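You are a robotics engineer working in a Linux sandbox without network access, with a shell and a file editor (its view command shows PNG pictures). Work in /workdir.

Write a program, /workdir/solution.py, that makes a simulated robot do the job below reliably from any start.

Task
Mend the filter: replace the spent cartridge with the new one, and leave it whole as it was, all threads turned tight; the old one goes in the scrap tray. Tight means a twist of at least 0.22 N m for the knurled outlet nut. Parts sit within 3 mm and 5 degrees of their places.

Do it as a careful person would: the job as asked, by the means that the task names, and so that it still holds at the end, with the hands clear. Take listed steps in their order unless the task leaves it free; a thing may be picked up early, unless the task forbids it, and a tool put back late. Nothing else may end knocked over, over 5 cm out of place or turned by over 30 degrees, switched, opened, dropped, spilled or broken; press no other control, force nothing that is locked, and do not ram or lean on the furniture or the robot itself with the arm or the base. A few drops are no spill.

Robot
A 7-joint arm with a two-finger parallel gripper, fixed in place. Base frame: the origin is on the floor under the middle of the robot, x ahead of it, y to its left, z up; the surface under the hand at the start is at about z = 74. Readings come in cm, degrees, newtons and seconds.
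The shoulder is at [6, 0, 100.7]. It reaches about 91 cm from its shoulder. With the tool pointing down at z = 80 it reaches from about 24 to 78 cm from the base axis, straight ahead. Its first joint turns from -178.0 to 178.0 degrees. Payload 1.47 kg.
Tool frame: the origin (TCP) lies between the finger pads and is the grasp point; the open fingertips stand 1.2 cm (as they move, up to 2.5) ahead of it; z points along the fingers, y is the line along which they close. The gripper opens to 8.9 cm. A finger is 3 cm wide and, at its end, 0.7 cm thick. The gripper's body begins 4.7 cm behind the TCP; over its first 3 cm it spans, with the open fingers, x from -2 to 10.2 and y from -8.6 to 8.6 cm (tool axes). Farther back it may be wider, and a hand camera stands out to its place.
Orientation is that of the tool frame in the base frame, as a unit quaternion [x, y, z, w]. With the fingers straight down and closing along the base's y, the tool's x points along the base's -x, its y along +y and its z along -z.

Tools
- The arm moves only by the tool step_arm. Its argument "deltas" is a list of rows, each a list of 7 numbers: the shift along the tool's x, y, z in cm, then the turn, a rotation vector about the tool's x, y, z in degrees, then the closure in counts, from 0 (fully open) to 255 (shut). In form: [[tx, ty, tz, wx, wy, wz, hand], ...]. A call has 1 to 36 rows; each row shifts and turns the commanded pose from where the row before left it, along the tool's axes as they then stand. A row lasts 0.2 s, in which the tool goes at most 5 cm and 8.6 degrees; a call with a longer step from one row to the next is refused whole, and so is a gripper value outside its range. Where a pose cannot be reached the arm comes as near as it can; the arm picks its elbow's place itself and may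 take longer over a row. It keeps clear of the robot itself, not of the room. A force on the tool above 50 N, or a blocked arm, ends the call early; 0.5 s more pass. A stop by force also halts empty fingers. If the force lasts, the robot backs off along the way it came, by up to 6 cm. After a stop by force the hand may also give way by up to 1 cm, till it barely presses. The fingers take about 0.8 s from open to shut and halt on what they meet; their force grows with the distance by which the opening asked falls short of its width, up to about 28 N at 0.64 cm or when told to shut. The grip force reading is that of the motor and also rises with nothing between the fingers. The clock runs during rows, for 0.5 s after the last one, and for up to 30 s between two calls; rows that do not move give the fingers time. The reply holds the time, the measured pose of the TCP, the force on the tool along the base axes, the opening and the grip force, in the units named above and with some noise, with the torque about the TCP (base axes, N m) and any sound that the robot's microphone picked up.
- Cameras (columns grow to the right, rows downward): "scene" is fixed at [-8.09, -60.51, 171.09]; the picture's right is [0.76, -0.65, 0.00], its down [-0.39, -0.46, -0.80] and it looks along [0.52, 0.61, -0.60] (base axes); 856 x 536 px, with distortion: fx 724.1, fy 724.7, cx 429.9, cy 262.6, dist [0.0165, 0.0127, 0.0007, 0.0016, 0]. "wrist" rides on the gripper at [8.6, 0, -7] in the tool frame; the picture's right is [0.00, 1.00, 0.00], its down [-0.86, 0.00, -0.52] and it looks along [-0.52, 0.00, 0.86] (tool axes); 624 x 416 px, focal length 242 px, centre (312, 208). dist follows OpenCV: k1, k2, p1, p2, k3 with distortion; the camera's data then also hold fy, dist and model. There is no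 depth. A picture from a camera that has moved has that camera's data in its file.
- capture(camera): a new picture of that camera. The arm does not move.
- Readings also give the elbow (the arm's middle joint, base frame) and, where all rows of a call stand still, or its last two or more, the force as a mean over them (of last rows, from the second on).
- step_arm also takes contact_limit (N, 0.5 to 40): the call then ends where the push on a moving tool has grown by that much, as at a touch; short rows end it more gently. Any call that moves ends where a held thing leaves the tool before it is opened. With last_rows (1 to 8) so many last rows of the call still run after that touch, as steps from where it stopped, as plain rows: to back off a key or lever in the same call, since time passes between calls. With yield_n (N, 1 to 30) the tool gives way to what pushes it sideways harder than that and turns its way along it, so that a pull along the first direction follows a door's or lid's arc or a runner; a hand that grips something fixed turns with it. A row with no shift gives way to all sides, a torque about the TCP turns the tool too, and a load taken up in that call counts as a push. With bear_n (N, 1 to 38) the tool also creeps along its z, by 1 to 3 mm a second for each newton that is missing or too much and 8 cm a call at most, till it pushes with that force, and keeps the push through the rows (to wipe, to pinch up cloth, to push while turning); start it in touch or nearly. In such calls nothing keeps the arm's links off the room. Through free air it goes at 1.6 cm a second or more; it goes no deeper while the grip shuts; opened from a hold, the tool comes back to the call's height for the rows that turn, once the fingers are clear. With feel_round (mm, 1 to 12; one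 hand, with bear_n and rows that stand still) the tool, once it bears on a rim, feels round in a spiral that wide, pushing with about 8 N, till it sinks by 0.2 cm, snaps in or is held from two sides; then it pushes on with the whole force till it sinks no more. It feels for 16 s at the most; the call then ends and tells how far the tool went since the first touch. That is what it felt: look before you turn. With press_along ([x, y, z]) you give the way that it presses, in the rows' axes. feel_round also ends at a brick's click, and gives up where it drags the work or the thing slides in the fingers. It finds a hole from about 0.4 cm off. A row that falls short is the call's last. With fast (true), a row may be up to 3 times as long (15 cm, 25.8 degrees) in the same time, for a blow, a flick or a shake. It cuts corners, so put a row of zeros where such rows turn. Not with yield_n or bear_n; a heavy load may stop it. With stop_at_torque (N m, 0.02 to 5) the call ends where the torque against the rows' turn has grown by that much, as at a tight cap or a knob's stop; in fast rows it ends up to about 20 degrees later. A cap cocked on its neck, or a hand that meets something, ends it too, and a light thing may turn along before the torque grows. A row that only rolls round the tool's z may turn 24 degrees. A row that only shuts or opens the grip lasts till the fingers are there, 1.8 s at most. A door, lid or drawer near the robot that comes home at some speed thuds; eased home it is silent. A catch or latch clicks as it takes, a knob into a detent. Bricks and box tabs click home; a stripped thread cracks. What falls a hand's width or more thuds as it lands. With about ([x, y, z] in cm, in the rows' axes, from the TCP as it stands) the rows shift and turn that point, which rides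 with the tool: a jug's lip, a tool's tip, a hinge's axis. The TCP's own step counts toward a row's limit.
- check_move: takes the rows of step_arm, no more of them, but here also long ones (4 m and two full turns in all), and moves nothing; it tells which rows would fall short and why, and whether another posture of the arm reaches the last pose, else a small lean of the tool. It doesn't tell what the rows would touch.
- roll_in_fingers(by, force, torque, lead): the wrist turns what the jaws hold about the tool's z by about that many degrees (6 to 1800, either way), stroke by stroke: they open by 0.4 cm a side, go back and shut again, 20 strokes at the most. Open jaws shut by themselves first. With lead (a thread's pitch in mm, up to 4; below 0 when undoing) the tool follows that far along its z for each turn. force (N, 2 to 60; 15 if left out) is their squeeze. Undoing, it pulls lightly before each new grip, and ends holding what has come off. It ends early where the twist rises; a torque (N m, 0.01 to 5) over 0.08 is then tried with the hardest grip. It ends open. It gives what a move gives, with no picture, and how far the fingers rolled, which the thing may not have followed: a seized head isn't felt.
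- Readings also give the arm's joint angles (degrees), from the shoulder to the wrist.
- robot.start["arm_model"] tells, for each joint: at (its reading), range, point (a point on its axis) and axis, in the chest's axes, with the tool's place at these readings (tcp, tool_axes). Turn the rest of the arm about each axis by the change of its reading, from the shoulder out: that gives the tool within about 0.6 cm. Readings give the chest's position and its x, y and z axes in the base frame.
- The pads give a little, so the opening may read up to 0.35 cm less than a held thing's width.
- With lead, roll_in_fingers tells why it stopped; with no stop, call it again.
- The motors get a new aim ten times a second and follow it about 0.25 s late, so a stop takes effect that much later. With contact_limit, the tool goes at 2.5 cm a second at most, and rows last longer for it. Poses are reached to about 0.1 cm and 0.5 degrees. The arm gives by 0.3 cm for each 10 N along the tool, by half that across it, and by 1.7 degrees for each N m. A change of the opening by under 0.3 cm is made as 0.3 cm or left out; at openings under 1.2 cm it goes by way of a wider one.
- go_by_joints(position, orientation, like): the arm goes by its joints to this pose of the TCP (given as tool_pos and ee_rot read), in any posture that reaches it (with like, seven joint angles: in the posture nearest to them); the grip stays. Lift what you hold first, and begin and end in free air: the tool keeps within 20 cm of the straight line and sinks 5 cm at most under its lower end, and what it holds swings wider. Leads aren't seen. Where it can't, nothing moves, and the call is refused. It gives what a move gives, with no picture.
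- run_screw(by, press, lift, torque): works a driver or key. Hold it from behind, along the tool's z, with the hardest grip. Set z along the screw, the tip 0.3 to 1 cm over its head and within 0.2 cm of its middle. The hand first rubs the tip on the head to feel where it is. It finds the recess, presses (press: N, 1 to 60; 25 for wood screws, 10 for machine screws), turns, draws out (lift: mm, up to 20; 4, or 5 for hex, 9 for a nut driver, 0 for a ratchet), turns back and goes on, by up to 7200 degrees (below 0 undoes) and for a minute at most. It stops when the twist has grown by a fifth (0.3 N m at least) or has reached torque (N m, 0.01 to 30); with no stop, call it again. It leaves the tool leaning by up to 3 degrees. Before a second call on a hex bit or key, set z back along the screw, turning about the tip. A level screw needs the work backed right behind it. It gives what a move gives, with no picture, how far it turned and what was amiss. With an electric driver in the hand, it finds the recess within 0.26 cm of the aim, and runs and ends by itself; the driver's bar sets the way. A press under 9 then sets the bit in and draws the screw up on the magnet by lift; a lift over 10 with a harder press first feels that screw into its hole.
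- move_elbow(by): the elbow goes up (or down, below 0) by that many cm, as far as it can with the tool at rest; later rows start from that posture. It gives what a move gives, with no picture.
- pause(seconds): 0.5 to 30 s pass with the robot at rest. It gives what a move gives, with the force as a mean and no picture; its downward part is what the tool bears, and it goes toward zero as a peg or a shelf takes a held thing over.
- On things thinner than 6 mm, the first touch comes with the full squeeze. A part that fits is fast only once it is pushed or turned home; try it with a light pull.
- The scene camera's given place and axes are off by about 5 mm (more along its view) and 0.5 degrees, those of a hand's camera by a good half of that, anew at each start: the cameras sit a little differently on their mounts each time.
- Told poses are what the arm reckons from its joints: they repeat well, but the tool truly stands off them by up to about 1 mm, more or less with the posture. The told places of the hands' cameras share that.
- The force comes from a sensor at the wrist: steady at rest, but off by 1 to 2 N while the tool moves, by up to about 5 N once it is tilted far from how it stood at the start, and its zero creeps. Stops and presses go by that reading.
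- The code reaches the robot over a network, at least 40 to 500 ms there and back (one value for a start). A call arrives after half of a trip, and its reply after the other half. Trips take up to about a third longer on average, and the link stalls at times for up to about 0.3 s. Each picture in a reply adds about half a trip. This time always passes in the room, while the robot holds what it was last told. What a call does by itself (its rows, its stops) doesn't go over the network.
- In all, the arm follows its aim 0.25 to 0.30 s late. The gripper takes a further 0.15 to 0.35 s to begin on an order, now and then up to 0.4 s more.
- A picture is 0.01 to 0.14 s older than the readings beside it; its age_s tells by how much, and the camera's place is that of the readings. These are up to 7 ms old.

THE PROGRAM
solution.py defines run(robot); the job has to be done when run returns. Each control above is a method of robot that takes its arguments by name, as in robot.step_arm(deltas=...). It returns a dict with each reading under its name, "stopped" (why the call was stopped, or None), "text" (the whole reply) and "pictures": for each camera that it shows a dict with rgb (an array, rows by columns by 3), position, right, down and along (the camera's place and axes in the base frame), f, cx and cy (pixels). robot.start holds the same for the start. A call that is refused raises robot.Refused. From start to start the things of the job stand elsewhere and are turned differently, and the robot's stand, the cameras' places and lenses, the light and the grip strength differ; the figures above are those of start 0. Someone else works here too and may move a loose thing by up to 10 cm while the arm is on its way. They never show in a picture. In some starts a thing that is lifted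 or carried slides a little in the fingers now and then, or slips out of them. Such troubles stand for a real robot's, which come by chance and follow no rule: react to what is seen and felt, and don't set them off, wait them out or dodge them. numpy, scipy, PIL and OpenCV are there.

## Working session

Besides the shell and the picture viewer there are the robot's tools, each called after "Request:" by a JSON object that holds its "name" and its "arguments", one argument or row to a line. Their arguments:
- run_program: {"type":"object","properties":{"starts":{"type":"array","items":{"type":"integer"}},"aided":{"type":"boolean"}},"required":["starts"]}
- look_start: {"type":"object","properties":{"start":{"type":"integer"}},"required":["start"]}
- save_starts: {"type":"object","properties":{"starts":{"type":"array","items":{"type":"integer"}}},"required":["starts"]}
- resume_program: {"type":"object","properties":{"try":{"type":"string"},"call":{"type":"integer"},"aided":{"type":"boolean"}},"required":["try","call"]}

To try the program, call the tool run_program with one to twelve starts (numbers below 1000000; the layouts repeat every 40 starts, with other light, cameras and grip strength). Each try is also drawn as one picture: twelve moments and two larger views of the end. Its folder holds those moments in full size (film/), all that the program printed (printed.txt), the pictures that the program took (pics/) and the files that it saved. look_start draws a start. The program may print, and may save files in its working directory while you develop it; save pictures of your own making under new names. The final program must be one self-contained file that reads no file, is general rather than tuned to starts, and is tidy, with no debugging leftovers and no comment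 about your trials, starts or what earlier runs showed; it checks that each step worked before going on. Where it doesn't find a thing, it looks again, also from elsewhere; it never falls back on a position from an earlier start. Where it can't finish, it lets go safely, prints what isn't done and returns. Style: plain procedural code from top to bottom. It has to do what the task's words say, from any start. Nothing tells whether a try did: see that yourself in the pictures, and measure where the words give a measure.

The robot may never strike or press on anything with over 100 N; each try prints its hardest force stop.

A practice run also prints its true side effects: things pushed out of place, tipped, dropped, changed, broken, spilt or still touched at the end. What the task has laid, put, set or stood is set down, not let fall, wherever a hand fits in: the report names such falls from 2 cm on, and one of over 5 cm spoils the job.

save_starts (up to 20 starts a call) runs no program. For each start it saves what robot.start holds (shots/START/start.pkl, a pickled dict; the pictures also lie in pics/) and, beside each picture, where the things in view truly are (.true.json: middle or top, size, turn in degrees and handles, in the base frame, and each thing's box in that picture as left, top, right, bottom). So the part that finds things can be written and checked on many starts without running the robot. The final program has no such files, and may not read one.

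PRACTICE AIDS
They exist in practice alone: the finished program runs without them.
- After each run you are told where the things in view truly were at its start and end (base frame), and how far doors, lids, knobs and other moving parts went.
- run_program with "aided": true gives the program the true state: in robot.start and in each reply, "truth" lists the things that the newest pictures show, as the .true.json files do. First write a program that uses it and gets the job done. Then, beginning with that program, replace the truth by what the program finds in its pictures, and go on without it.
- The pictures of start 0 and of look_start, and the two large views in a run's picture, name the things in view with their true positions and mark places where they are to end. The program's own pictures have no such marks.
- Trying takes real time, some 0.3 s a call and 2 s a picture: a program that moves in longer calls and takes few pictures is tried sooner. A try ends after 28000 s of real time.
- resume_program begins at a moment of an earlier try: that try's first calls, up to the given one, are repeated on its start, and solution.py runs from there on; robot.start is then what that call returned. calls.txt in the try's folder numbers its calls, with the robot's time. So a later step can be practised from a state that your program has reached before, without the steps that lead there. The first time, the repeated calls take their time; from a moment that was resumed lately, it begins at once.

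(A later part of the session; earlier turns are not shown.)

View /workdir/pics/a.png

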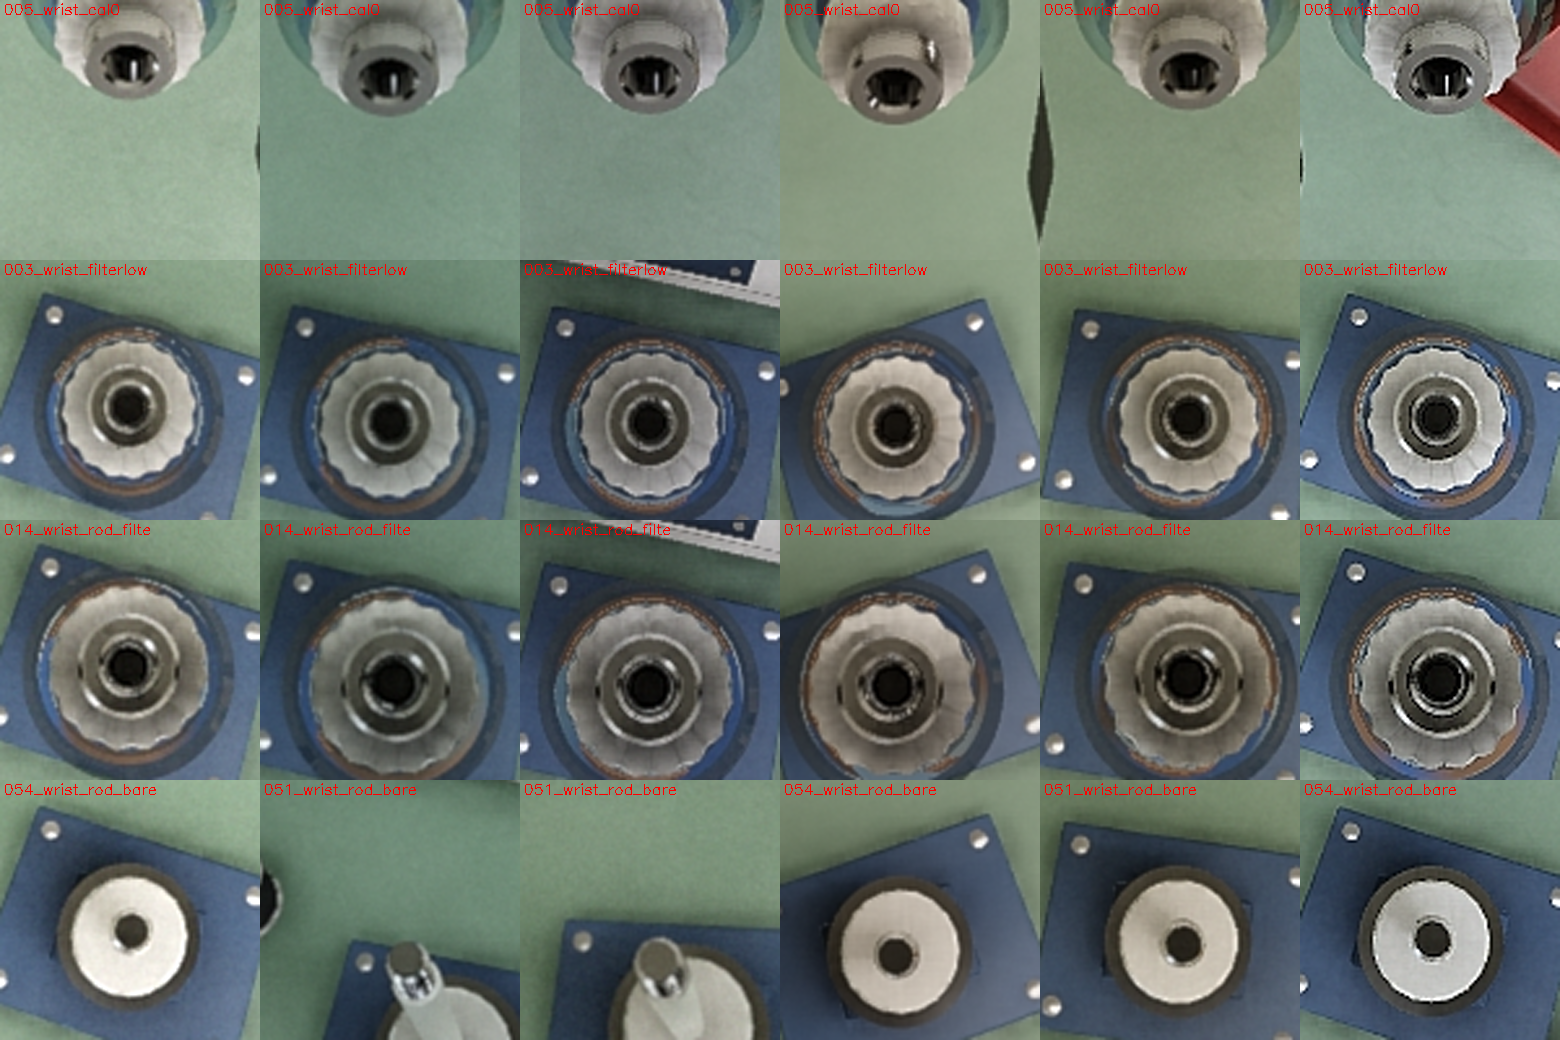

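```bash
cd /workdir; ls; ls dev runs; cat dev/lib0.py dev/common.py
```

```text
dev
pics
runs
shots
solution.py
start0
tab.py
tab.txt
dev:
common.py
e1.py
e2.py
e3.py
e4.py
e5.py
e6.py
e7.py
geo.py
kin.py
lib0.py
mont.py

runs:
002_start1
004_start7
005_start7
006_start7
007_start7
008_start0
008_start1
008_start12
008_start17
008_start18
008_start2
008_start27
008_start29
008_start3
008_start6
008_start7
008_start9
009_start1
009_start17
009_start2
009_start27
009_start6
009_start7
010_start0
010_start11
010_start14
010_start15
010_start25
010_start34
010_start42
010_start59
import numpy as np, cv2, pickle
from scipy.spatial.transform import Rotation as Rot
np.set_printoptions(precision=3, suppress=True, linewidth=160)
class S: pass
def frame(heading, tilt, top=True):
    h,t=np.radians(heading),np.radians(tilt)
    z=np.array([np.sin(t)*np.cos(h),np.sin(t)*np.sin(h),-np.cos(t)])
    x=np.array([np.cos(t)*np.cos(h),np.cos(t)*np.sin(h),np.sin(t)])*(1 if top else -1)
    return np.column_stack([x,np.cross(z,x),z])
def init(robot):
    S.r=robot; S.last=robot.start; S.grip=0; S.n=0; S.truth={}
    note(robot.start); sync()
def note(r):
    if 'tool_pos' in r: S.last=r
    tr=r.get('truth')
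    if tr:
        if isinstance(tr,dict): tr=tr.get('things',tr)
        for t in tr: S.truth[t['name']]=t
    return r
def pose(): return np.array(S.last['tool_pos'],float), Rot.from_quat(S.last['ee_rot']).as_matrix()
def sync(): S.p,S.R=pose()
def show(tag):
    r=S.last
    print(tag,'t',r['t'],'p',r['tool_pos'],'q',r['ee_rot'],'F',r['force'],'M',r['moment'],'gap',r['finger_gap'],r['finger_force'],'J',r['joint angles'],'stop',r['stopped'])
def rows_to(p,R,step=4.0,turn=8.0):
    d=np.asarray(p,float)-S.p; w=Rot.from_matrix(S.R.T@R).as_rotvec(degrees=True)
    n=max(1,int(np.ceil(max(np.linalg.norm(d)/step,np.linalg.norm(w)/turn))))
    rows=[];Rc=S.R
    for i in range(n):
        rows.append([*map(float,Rc.T@d/n),*map(float,w/n),S.grip]); Rc=Rc@Rot.from_rotvec(w/n,degrees=True).as_matrix()
    return rows
def move(p,R=None,step=4.0,turn=8.0,still=0,**kw):
    R=S.R if R is None else R
    rows=rows_to(p,R,step,turn)+[[0]*6+[S.grip]]*still
    for i in range(0,len(rows),36):
        r=note(S.r.step_arm(deltas=rows[i:i+36],**kw))
        if r['stopped']:
            d=np.asarray(p,float)-S.p
            if 'on the row' in r['stopped'] and np.linalg.norm(d)>0: S.p=S.p+d*((pose()[0]-S.p)@d)/(d@d)
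            else: sync()
            return r
    S.p,S.R=np.array(p,float),R
    return r
def grip(c,**kw):
    S.grip=int(c); return note(S.r.step_arm(deltas=[[0]*6+[S.grip]],**kw))
def joints(p,R,like=None):
    kw={} if like is None else dict(like=list(map(float,like)))
    r=note(S.r.go_by_joints(position=list(map(float,p)),orientation=list(map(float,Rot.from_matrix(R).as_quat())),**kw)); S.p,S.R=np.array(p,float),R; return r
def snap(cam='wrist',tag=''):
    r=note(S.r.capture(camera=cam)); pic=r['pictures'][cam]
    pickle.dump(dict(pic=pic,state={k:v for k,v in S.last.items() if k!='pictures'},truth=dict(S.truth)),open(f'snap_{S.n:03d}_{cam}_{tag}.pkl','wb')); S.n+=1
    return pic
def tpos(n): 
    t=S.truth[n]; return np.array(t.get('centre',t.get('top')),float)
def settle(p,R=None,tol=0.025,n=4):
    R=S.R if R is None else R
    for i in range(n):
        q,Q=pose(); e=np.asarray(p)-q; E=Rot.from_matrix(R@Q.T)
        if np.linalg.norm(e)<tol and np.degrees(E.magnitude())<0.25: break
        move(S.p+e,E.as_matrix()@S.R); print('   settle',e,np.asarray(p)-pose()[0])
def tipz(gap):
    s=3.5465-(8.88-gap)/2
    return 1.2+np.sqrt(5.5**2-s*s)-4.2039
def counts(gap): return int(np.clip(round(np.interp(gap,[0,1.18,2.59,4.66,6.81,8.88],[255,220,180,120,60,0])),0,255))
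def tr(n):
    t=S.truth[n]; return (n,t.get('centre'),t.get('yaw'),t.get('tilt'))
def head(r): return r['text'].split('joint angles')[0].replace('\n',' | ')+' ... '+r['text'].split('chest axes')[-1].partition('\n')[2]
TILT=47; AHEAD=0.7
H={'pleated ring':1.7,'mineral ring':2.2,'mesh ring':1.3,'spent cartridge':3.6,'new cartridge':3.6,'filter housing':10.2,'knurled outlet nut':2.3}
SEAT={'pleated ring':85.7,'mineral ring':83.5,'mesh ring':82.2,'spent cartridge':78.6,'new cartridge':78.6,'filter housing':77.9,'knurled outlet nut':88.1}
UP={'pleated ring':3.0,'mineral ring':3.0,'mesh ring':2.95,'spent cartridge':3.6,'new cartridge':3.6,'filter housing':9.2}
def az(p): return np.degrees(np.arctan2(p[1],p[0]-6))
def gold(xy,z):
    h=az(xy); return np.array([xy[0]-AHEAD*np.cos(np.radians(h)),xy[1]-AHEAD*np.sin(np.radians(h)),z]),frame(h,TILT)
def fine(p,R,tol=0.05,n=4):
    move(p,R)
    for i in range(n):
        e=np.asarray(p)-pose()[0]
        if np.linalg.norm(e[:2])<tol: break
        move(S.p+0.7*e)
```

```bash
cd /workdir/dev; cat geo.py kin.py mont.py; cat e7.py; nproc; free -g
```

```text
import numpy as np,cv2,pickle,json
def project(pic,P):
    d=np.asarray(P,float)-np.asarray(pic['position']); z=d@np.asarray(pic['along'])
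    z=np.where(z>0.5,z,np.nan)
    x=d@np.asarray(pic['right'])/z; y=d@np.asarray(pic['down'])/z
    k1,k2,p1,p2,k3=pic.get('dist',np.zeros(5)); r2=x*x+y*y; g=1+r2*(k1+r2*(k2+r2*k3))
    x,y=x*g+2*p1*x*y+p2*(r2+2*x*x), y*g+p1*(r2+2*y*y)+2*p2*x*y
    return np.stack([pic['cx']+pic['f']*x,pic['cy']+pic.get('fy',pic['f'])*y],-1)
def truth(s):
    th={}
    for c in ('scene','wrist'):
        for t in json.load(open(f'/workdir/shots/{s}/pics/000_{c}.true.json'))['things']: th.setdefault(t['name'],t)
    return th
def start(s): return pickle.load(open(f'/workdir/shots/{s}/start.pkl','rb'))
import numpy as np
from scipy.spatial.transform import Rotation as Rot
from scipy.optimize import least_squares
from geo import start
from lib0 import frame
d=start(0); M=d['arm_model']; CH=np.array(d['chest position'])
def fk(q):
    R=np.eye(3); t=np.zeros(3); pts=[];ax=[]
    for a,at,p,w in zip(q,M['at'],M['point'],M['axis']):
        p=np.array(p); w=np.array(w)/np.linalg.norm(w)
        pts.append(R@p+t+CH); ax.append(R@w)
        Q=Rot.from_rotvec(w*np.radians(a-at)).as_matrix()
        t=t+R@(p-Q@p); R=R@Q
    return R@np.array(M['tcp'])+t+CH, R@np.array(M['tool_axes']).T, np.array(pts), np.array(ax)
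def ik(p,R,q0):
    def f(q):
        P,Q,_,_=fk(q); return np.r_[P-p,Rot.from_matrix(Q@R.T).as_rotvec()*30,0.001*(q-q0)]
    r=least_squares(f,q0,bounds=np.array(M['range']).T); return r.x,np.linalg.norm(r.fun[:6])
if __name__=='__main__':
    print(fk(np.zeros(7)))
    for tilt in (30,40,51):
      for r in (40,45,50,55,60,65,70,80):
        for z in (76.5,90,102):
            q,e=ik(np.array([6+r,0,z]),frame(0,tilt),np.array([0,20,0,120,0,-20,0.]))
            print(tilt,r,z,np.round(q[[1,3,5]]),round(e,2),np.round(fk(q)[2][[3,5]][:,[0,2]]).ravel(),end=' | ')
        print()
import sys,pickle,cv2,numpy as np,glob
def load(f):
    if f.endswith('.pkl'): return np.ascontiguousarray(pickle.load(open(f,'rb'))['pic']['rgb'][:,:,::-1])
    return cv2.imread(f)
def mont(files,out,cols=2,scale=1.0,crop=None):
    ims=[]
    for f in files:
        im=load(f) if isinstance(f,str) else f
        if crop: im=im[crop[1]:crop[3],crop[0]:crop[2]]
        im=cv2.resize(im,None,fx=scale,fy=scale,interpolation=cv2.INTER_CUBIC if scale>1 else cv2.INTER_AREA)
        if isinstance(f,str): cv2.putText(im,f.split('/')[-1][5:-4],(3,14),0,0.5,(0,0,255),1)
        ims.append(im)
    H=max(i.shape[0] for i in ims);W=max(i.shape[1] for i in ims)
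    ims=[cv2.copyMakeBorder(i,0,H-i.shape[0],0,W-i.shape[1],0) for i in ims]
    while len(ims)%cols: ims.append(np.zeros_like(ims[0]))
    cv2.imwrite(out,np.vstack([np.hstack(ims[i:i+cols]) for i in range(0,len(ims),cols)]))
if __name__=='__main__':
    crop=None if sys.argv[4]=='-' else list(map(int,sys.argv[4].split(',')))
    mont(sys.argv[5:],'/workdir/pics/'+sys.argv[1]+'.png',int(sys.argv[2]),float(sys.argv[3]),crop)
NUT='knurled outlet nut'
UP.update({'spent cartridge':3.2,'new cartridge':3.2,'filter housing':8.0})
W=lambda n: 5.5 if 'housing' in n else 3.5 if n==NUT else 4.1
CAM=np.array([8.6,0,-7.])
def hold(n):
    S.grip=counts(W(n)-0.3); note(S.r.step_arm(deltas=[[0]*6+[S.grip]]*4))
def held(): return S.last['finger_force']>6
def look(xy,z,tag,tilt=47):
    R=frame(az(xy),tilt); move(np.array([*xy,z])-R@CAM,R); snap(tag=tag)
def run(robot):
    init(robot); rng=np.random.default_rng(int(abs(S.p[0])*100))
    F=tpos('filter housing')[:2]; h=az(F); u=np.array([np.cos(np.radians(h)),np.sin(np.radians(h))]); v=np.array([-u[1],u[0]])
    new=tpos('new cartridge')[:2]; tray=tpos('scrap tray')[:2]
    joints(*gold(F-12*u,104),like=[h,0,0,135,0,-5,0]); snap(tag='survey0'); snap('scene')
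    look(F,112,'filterhigh'); look(F,106,'filterlow')
    print(robot.check_move(deltas=[[0,0,60,0,0,0,0]])['text']); print(robot.check_move(deltas=[[0,0,-2,0,0,0,0]]))
    move([*F,96],frame(h,0)); S.grip=counts(5.5)
    for a in (90,0,-90):
        move([*F,93.6],frame(h+a,0)); snap(tag='cal%d'%a)
    move([*F,93.6],frame(h,0)); fine([*F,90.8],S.R)
    for i in range(5):
        r=note(robot.roll_in_fingers(by=-1800,force=20,torque=0.8,lead=-1.5))
        if r['finger_force']>5: break
    print(head(r)); sync(); hold(NUT); move(S.p+[0,0,3],step=1); snap(tag='nutheld')
    spots=[]
    for a,b in ((18,0),(14,13),(14,-13),(26,12),(26,-12),(10,26),(22,25),(22,-25),(28,0),(10,-26)):
        p=F-a*u+b*v
        if np.linalg.norm(p-new)>10 and np.linalg.norm(p-tray)>13: spots.append(p)
    joints([*(F-10*u),100],frame(h,0,True),like=[h,0,0,100,0,70,0]); snap(tag='nutheld2')
    def drop(n,P):
        move([*P,S.p[2]],frame(az(P)+rng.uniform(-50,50),np.degrees(np.arccos(-S.R[2,2])))); 
        t=np.degrees(np.arccos(-S.R[2,2])); k=rng.choice([0,1,1]); hh=np.degrees(np.arctan2(-S.R[0,1],S.R[1,1]))
        hh=np.degrees(np.arctan2(S.R[1,0],S.R[0,0]))
        move([*P,rng.uniform(86,90)],frame(hh,(t if k==0 else 55 if n==NUT else -25))); grip(0); move([*P,99]); 
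    def record(n):
        S.grip=0; look(F-16*u,115,'survey_'+n[:5],40); snap('scene'); P=tpos(n)[:2]; print(tr(n))
        if 38<np.hypot(P[0]-6,P[1])<78:
            low=105 if np.linalg.norm(P-F)<16 or np.linalg.norm(P-tpos('filter housing')[:2])<25 else 97
            look(P,106,'mid_'+n[:5]); look(P,low,'near_'+n[:5]); look(P,106,'side_'+n[:5],30)
    drop(NUT,spots[0]); record(NUT)
    for i,n in enumerate(['filter housing','pleated ring','mineral ring','mesh ring','spent cartridge']):
        S.grip=counts(W(n)+1.6); move(*gold(F,96)); move(*gold(F,93)); snap(tag='rod_'+n[:5])
        fine(*gold(F,SEAT[n]+UP[n])); hold(n); snap(tag='grip_'+n[:5]); f0=S.last['finger_force']
        r=move(*gold(F,SEAT[n]+UP[n]+0.6),step=0.2,contact_limit=30); print(n,'grip',f0,S.last['finger_gap'],'pull',r['force'],r['stopped'])
        move(*gold(F,90.4+UP[n]),step=1.5); snap(tag='up_'+n[:5]); print('  ',held(),pose()[0]-tpos(n),S.last['force'],S.last['joint angles'])
        if held(): move(S.p+[0,0,2]); drop(n,spots[(i+1)%len(spots)])
        move([*S.p[:2],99]); record(n)
    move(*gold(F,96)); move(*gold(F,93)); snap(tag='rod_bare')
    move(*gold(F-12*u,92)); move(gold(F-12*u,88)[0],frame(h,65)); snap(tag='rod_side')
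2
               total        used        free      shared  buff/cache   available
Mem:               3           0           3           0           0           3
Swap:              0           0           0
```

```bash
cd /workdir/dev; ls ../runs/007_start7/*.pkl | xargs -n1 basename | tr '\n' ' '; echo; ls ../runs/010_start34/*.pkl | xargs -n1 basename | tr '\n' ' '; python3 mont.py a 3 0.8 - ../runs/010_start34/snap_00[0-8]*; cat e4.py | head -80
```

```text
snap_000_scene_.pkl snap_001_wrist_nut0.pkl snap_002_wrist_nutup.pkl snap_003_wrist_nutfree.pkl snap_004_wrist_over_filte.pkl snap_005_wrist_at_filte.pkl snap_006_wrist_grip_filte.pkl snap_007_wrist_up_filte.pkl snap_008_wrist_carry_filte.pkl snap_009_wrist_down_filte.pkl snap_010_wrist_free_filte.pkl snap_011_wrist_over_pleat.pkl snap_012_wrist_at_pleat.pkl snap_013_wrist_grip_pleat.pkl snap_014_wrist_up_pleat.pkl snap_015_wrist_carry_pleat.pkl snap_016_wrist_down_pleat.pkl snap_017_wrist_free_pleat.pkl snap_018_wrist_over_miner.pkl snap_019_wrist_at_miner.pkl snap_020_wrist_grip_miner.pkl snap_021_wrist_up_miner.pkl snap_022_wrist_carry_miner.pkl snap_023_wrist_down_miner.pkl snap_024_wrist_free_miner.pkl snap_025_wrist_over_mesh .pkl snap_026_wrist_at_mesh .pkl snap_027_wrist_grip_mesh .pkl snap_028_wrist_up_mesh .pkl snap_029_wrist_carry_mesh .pkl snap_030_wrist_down_mesh .pkl snap_031_wrist_free_mesh .pkl snap_032_wrist_over_spent.pkl snap_033_wrist_at_spent.pkl snap_034_wrist_grip_spent.pkl snap_035_wrist_up_spent.pkl snap_036_wrist_carry_spent.pkl snap_037_wrist_down_spent.pkl snap_038_wrist_free_spent.pkl snap_039_scene_.pkl snap_040_wrist_over_new c.pkl snap_041_wrist_at_new c.pkl snap_042_wrist_grip_new c.pkl snap_043_wrist_up_new c.pkl snap_044_wrist_carry_new c.pkl snap_045_wrist_align_new c.pkl snap_046_wrist_down_new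 c.pkl snap_047_wrist_free_new c.pkl snap_048_wrist_over_mesh .pkl snap_049_wrist_at_mesh .pkl snap_050_wrist_grip_mesh .pkl snap_051_wrist_up_mesh .pkl snap_052_wrist_carry_mesh .pkl snap_053_wrist_align_mesh .pkl snap_054_wrist_down_mesh .pkl snap_055_wrist_free_mesh .pkl snap_056_wrist_over_miner.pkl snap_057_wrist_at_miner.pkl snap_058_wrist_grip_miner.pkl snap_059_wrist_up_miner.pkl snap_060_wrist_carry_miner.pkl snap_061_wrist_align_miner.pkl snap_062_wrist_down_miner.pkl snap_063_wrist_free_miner.pkl snap_064_wrist_over_pleat.pkl snap_065_wrist_at_pleat.pkl snap_066_wrist_grip_pleat.pkl snap_067_wrist_up_pleat.pkl snap_068_wrist_carry_pleat.pkl snap_069_wrist_align_pleat.pkl snap_070_wrist_down_pleat.pkl snap_071_wrist_free_pleat.pkl snap_072_wrist_over_filte.pkl snap_073_wrist_at_filte.pkl snap_074_wrist_grip_filte.pkl snap_075_wrist_up_filte.pkl snap_076_wrist_carry_filte.pkl snap_077_wrist_align_filte.pkl snap_078_wrist_down_filte.pkl snap_079_wrist_free_filte.pkl snap_080_wrist_nutlook.pkl snap_081_wrist_nutover.pkl snap_082_wrist_nutheld.pkl snap_083_wrist_nutalign.pkl snap_084_wrist_nuttouch.pkl snap_085_wrist_screw.pkl snap_086_wrist_screw.pkl snap_087_wrist_screw.pkl snap_088_scene_.pkl 
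snap_000_wrist_survey0.pkl snap_001_scene_.pkl snap_002_wrist_filterhigh.pkl snap_003_wrist_filterlow.pkl snap_004_wrist_cal90.pkl snap_005_wrist_cal0.pkl snap_006_wrist_cal-90.pkl snap_007_wrist_nutheld.pkl snap_008_wrist_nutheld2.pkl snap_009_wrist_survey_knurl.pkl snap_010_scene_.pkl snap_011_wrist_mid_knurl.pkl snap_012_wrist_near_knurl.pkl snap_013_wrist_side_knurl.pkl snap_014_wrist_rod_filte.pkl snap_015_wrist_grip_filte.pkl snap_016_wrist_up_filte.pkl snap_017_wrist_survey_filte.pkl snap_018_scene_.pkl snap_019_wrist_mid_filte.pkl snap_020_wrist_near_filte.pkl snap_021_wrist_side_filte.pkl snap_022_wrist_rod_pleat.pkl snap_023_wrist_grip_pleat.pkl snap_024_wrist_up_pleat.pkl snap_025_wrist_survey_pleat.pkl snap_026_scene_.pkl snap_027_wrist_mid_pleat.pkl snap_028_wrist_near_pleat.pkl snap_029_wrist_side_pleat.pkl snap_030_wrist_rod_miner.pkl snap_031_wrist_grip_miner.pkl snap_032_wrist_up_miner.pkl snap_033_wrist_survey_miner.pkl snap_034_scene_.pkl snap_035_wrist_mid_miner.pkl snap_036_wrist_near_miner.pkl snap_037_wrist_side_miner.pkl snap_038_wrist_rod_mesh .pkl snap_039_wrist_grip_mesh .pkl snap_040_wrist_up_mesh .pkl snap_041_wrist_survey_mesh .pkl snap_042_scene_.pkl snap_043_wrist_rod_spent.pkl snap_044_wrist_grip_spent.pkl snap_045_wrist_up_spent.pkl snap_046_wrist_survey_spent.pkl snap_047_scene_.pkl snap_048_wrist_mid_spent.pkl snap_049_wrist_near_spent.pkl snap_050_wrist_side_spent.pkl snap_051_wrist_rod_bare.pkl snap_052_wrist_rod_side.pkl TILT=47; AHEAD=0.7
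H={'pleated ring':1.7,'mineral ring':2.2,'mesh ring':1.3,'spent cartridge':3.6,'new cartridge':3.6,'filter housing':10.2,'knurled outlet nut':2.3}
SEAT={'pleated ring':85.7,'mineral ring':83.5,'mesh ring':82.2,'spent cartridge':78.6,'new cartridge':78.6,'filter housing':77.9,'knurled outlet nut':88.1}
UP={'pleated ring':3.0,'mineral ring':3.0,'mesh ring':2.95,'spent cartridge':3.6,'new cartridge':3.6,'filter housing':9.2}
def az(p): return np.degrees(np.arctan2(p[1],p[0]-6))
def gold(xy,z):
    h=az(xy); return np.array([xy[0]-AHEAD*np.cos(np.radians(h)),xy[1]-AHEAD*np.sin(np.radians(h)),z]),frame(h,TILT)
def fine(p,R,tol=0.05,n=4):
    move(p,R)
    for i in range(n):
        e=np.asarray(p)-pose()[0]
        if np.linalg.norm(e[:2])<tol: break
        move(S.p+0.7*e)
def lg(tag,n):
    r=S.last; print(tag,r['t'],r['tool_pos'],'F',r['force'],'gap',r['finger_gap'],r['finger_force'],r['stopped'],tr(n), r['text'].split('chest axes')[-1].partition('\n')[2].replace('\n',' | '), r.get('sound',''))
def take(n,xy,foot,top,live=False):
    w=5.5 if 'housing' in n else 4.1
    S.grip=counts(w+2)
    move(*gold(xy,top+UP[n])); 
    move(*gold(xy,max(foot+H[n]+4.5,foot+UP[n]+3))); snap(tag='over_'+n[:5])
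    if live:
        if np.linalg.norm(tpos(n)[:2]-xy)>0.5: print('MOVED',n,xy,tr(n))
        xy=tpos(n)[:2]; move(*gold(xy,S.p[2]))
    fine(*gold(xy,foot+UP[n])); snap(tag='at_'+n[:5])
    grip(255); snap(tag='grip_'+n[:5]); lg('grip',n)
    move(*gold(xy,foot+UP[n]+1),step=0.5,contact_limit=25); lg('lift1',n)
    move(*gold(xy,top+UP[n]),step=1.5,contact_limit=25); snap(tag='up_'+n[:5]); lg('lift',n)
def put(n,xy,foot,top,rod=False):
    w=5.5 if 'housing' in n else 4.1
    move(*gold(xy,top+UP[n])); snap(tag='carry_'+n[:5]); lg('carried',n)
    if rod:
        fine(*gold(xy,89.8+UP[n])); snap(tag='align_'+n[:5]); lg('aligned',n)
        r=move(*gold(xy,foot+UP[n]+0.6),step=0.5,contact_limit=5); lg('slid',n)
    else: move(*gold(xy,foot+UP[n]+0.8))
    r=move(*gold(xy,foot+UP[n]-0.3),step=0.1,contact_limit=3); snap(tag='down_'+n[:5]); lg('down',n)
    grip(counts(w+2)); snap(tag='free_'+n[:5]); lg('freed',n)
    move(*gold(xy,max(top+UP[n],foot+H[n]+4)))
def run(robot):
    init(robot); snap('scene'); NUT='knurled outlet nut'
    F=tpos('filter housing')[:2]; h=az(F)
    new=tpos('new cartridge')[:2]; tray=tpos('scrap tray')[:2]
    spots=[]
    for a in (-10,10,-22,22,-34,34,0,-46,46):
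        p=np.array([6+48*np.cos(np.radians(h+a)),48*np.sin(np.radians(h+a))])
        if np.linalg.norm(p-new)>11 and np.linalg.norm(p-tray)>14 and all(np.linalg.norm(p-q)>8 for q in spots): spots.append(p)
    print(spots)
    park=dict(zip([NUT,'pleated ring','mineral ring','mesh ring'],spots)); 
    park['filter housing']=np.array([6+62*np.cos(np.radians(h+40)),62*np.sin(np.radians(h+40))])
    u=np.array([np.cos(np.radians(h)),np.sin(np.radians(h))])
    joints([*(F-10*u),102],frame(h,0,True),like=[h,0,0,100,0,70,0]); show('j')
    S.grip=counts(5.5)
    move([*F,95]); snap(tag='nut0')
    fine([*F,90.8],S.R)
    r=note(robot.roll_in_fingers(by=-1800,force=25,torque=0.8,lead=-1.5)); print(head(r))
    for i in range(4):
        if r['finger_force']>5: break
        r=note(robot.roll_in_fingers(by=-720,force=25,lead=-1.5)); print(head(r))
    sync(); S.grip=255
    move(S.p+[0,0,3],step=1); snap(tag='nutup'); lg('nutup',NUT); show('nutup')
    dz=pose()[0][2]-tpos(NUT)[2]
    joints([*(F-10*u),100],frame(h,0,True),like=[h,0,0,100,0,70,0])
    move([*park[NUT],95],frame(az(park[NUT]),0)); move([*park[NUT],75.15+dz+0.8]); move([*park[NUT],75.15+dz-0.4],step=0.1,contact_limit=3); lg('nut down',NUT)
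    grip(counts(5.5)); snap(tag='nutfree'); move([*park[NUT],95]); move(*gold(F-8*u,100))
    order=['filter housing','pleated ring','mineral ring','mesh ring']
    for n in order:
        take(n,F,SEAT[n],90.5); put(n,park[n],74,90.5)
    take('spent cartridge',F,78.6,90.5); tray=tpos('scrap tray')[:2]; put('spent cartridge',tray,74.4,90.5)
    snap('scene')
    take('new cartridge',tpos('new cartridge')[:2],74,90.5,True); put('new cartridge',F,78.6,90.5,True)
    for n in order[::-1]:
        take(n,park[n],74,90.5,True); put(n,F,SEAT[n],90.5,True)
    move(*gold(park[NUT],95)); move(*gold(park[NUT],81)); snap(tag='nutlook'); P=tpos(NUT)[:2]
    move([*P,90],frame(az(P),0)); S.grip=counts(5.5); move([*P,80]); snap(tag='nutover'); fine([*P,76.7],S.R); grip(255); lg('nut grip',NUT)
    move([*P,95]); snap(tag='nutheld'); move([*F,95],frame(h,0)); fine([*F,92.5],S.R); snap(tag='nutalign'); lg('nut over',NUT)
    move([*F,91],step=0.1,contact_limit=3); snap(tag='nuttouch'); lg('nut touch',NUT)
    for i in range(4):
        r=note(robot.roll_in_fingers(by=900,force=15,torque=0.35,lead=1.5)); print(head(r)); snap(tag='screw'); lg('screwed',NUT)
        if r['stopped']: break
    sync(); S.grip=counts(6); move(S.p+[0,0,8]); snap('scene')
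```

View /workdir/pics/a.png

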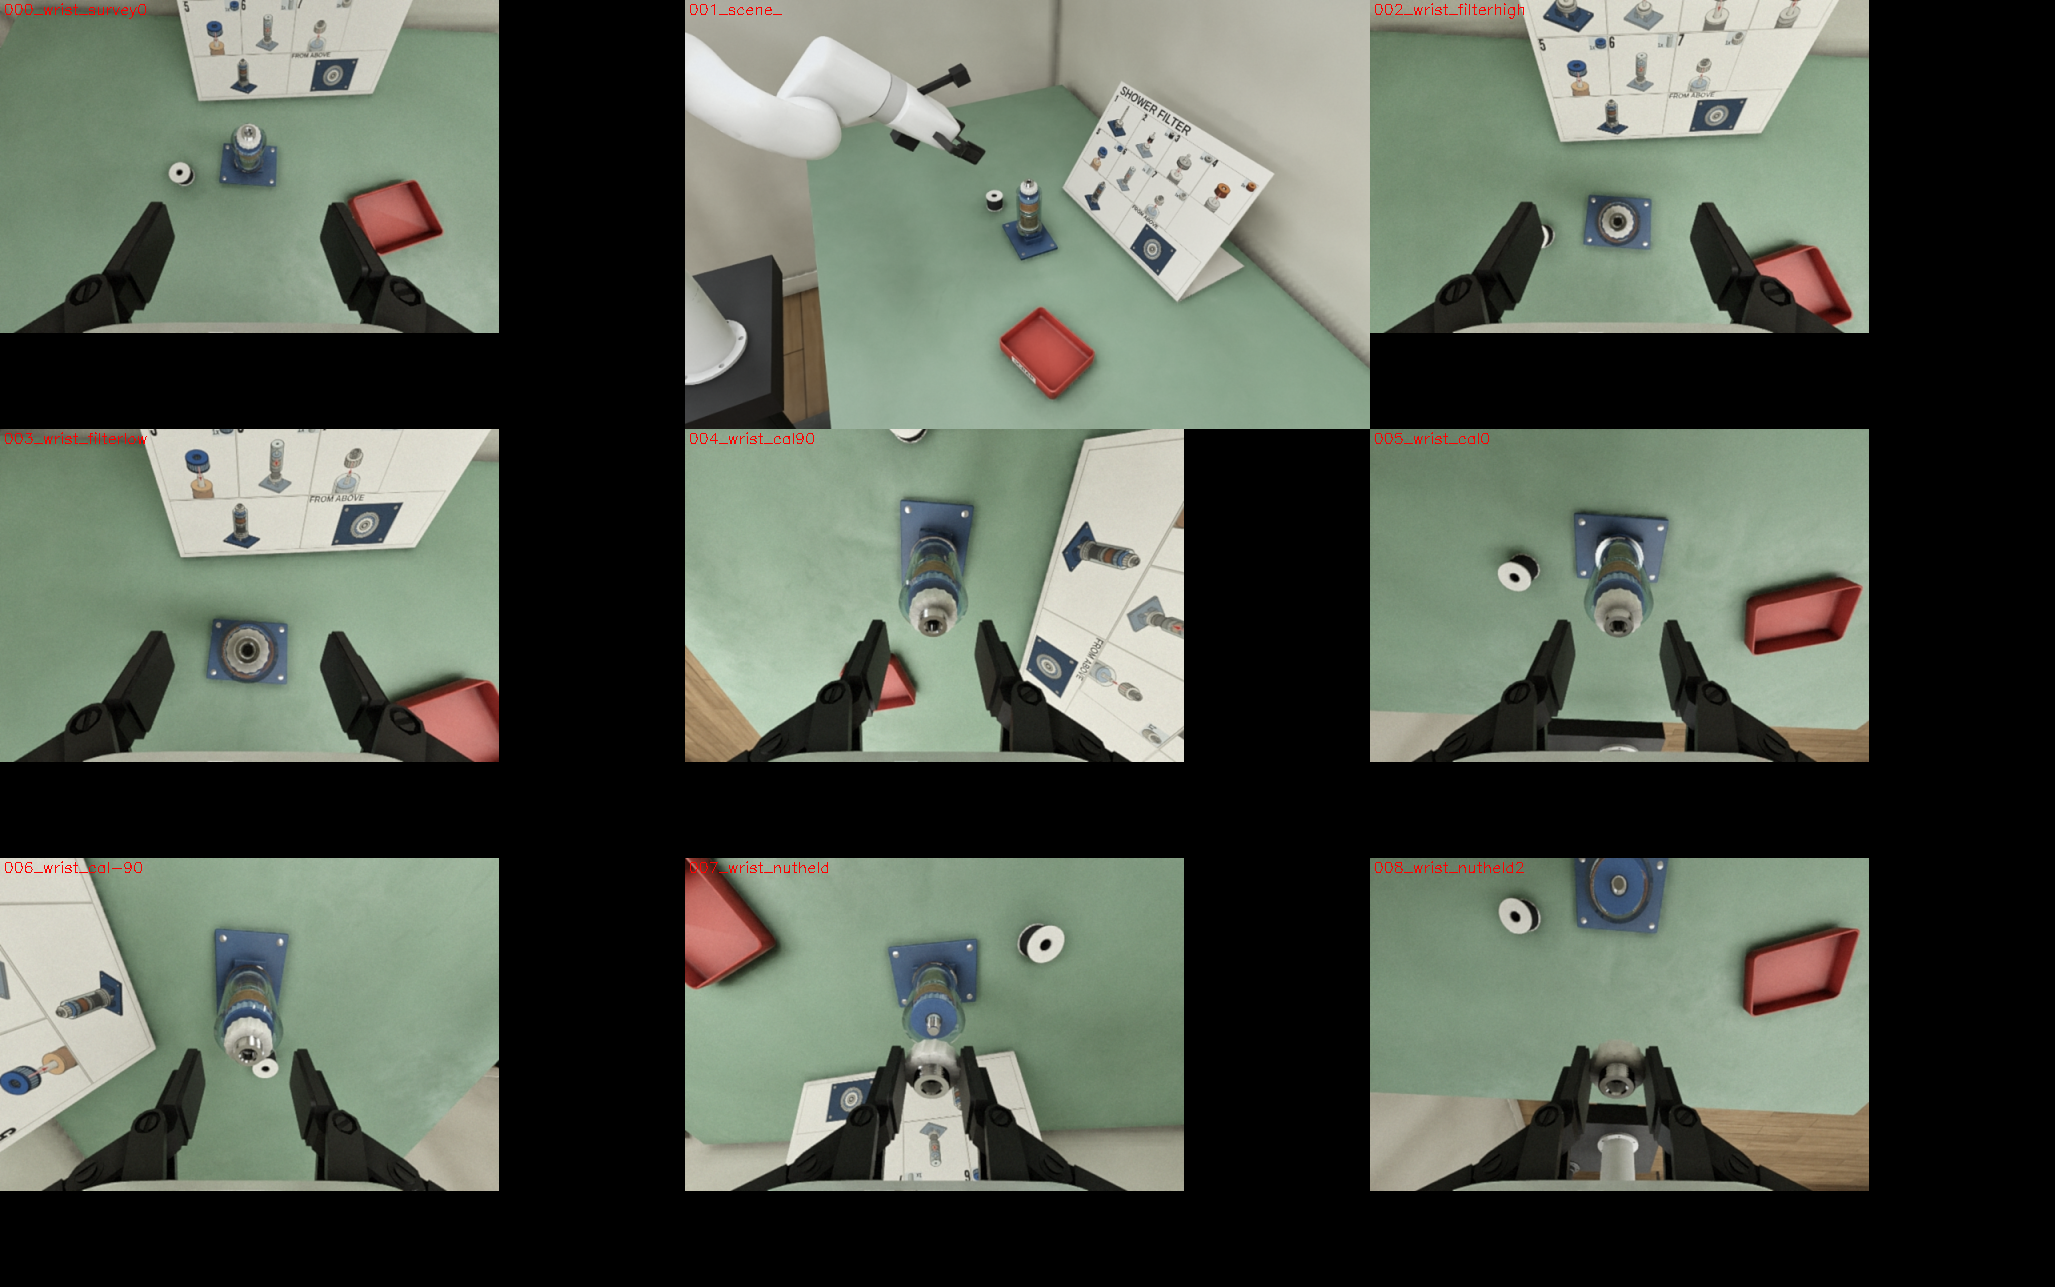

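```bash
cd /workdir/dev; R=../runs/007_start7; python3 mont.py a 6 1.0 162,130,462,400 $R/snap_004* $R/snap_006* $R/snap_007* $R/snap_010* $R/snap_011* $R/snap_013* $R/snap_014* $R/snap_018* $R/snap_021* $R/snap_025* $R/snap_028* $R/snap_032* $R/snap_035* $R/snap_040* $R/snap_043* $R/snap_045* $R/snap_047* $R/snap_048* $R/snap_053* $R/snap_061* $R/snap_069* $R/snap_072* $R/snap_077* $R/snap_080*
```

```text
(no output)
```

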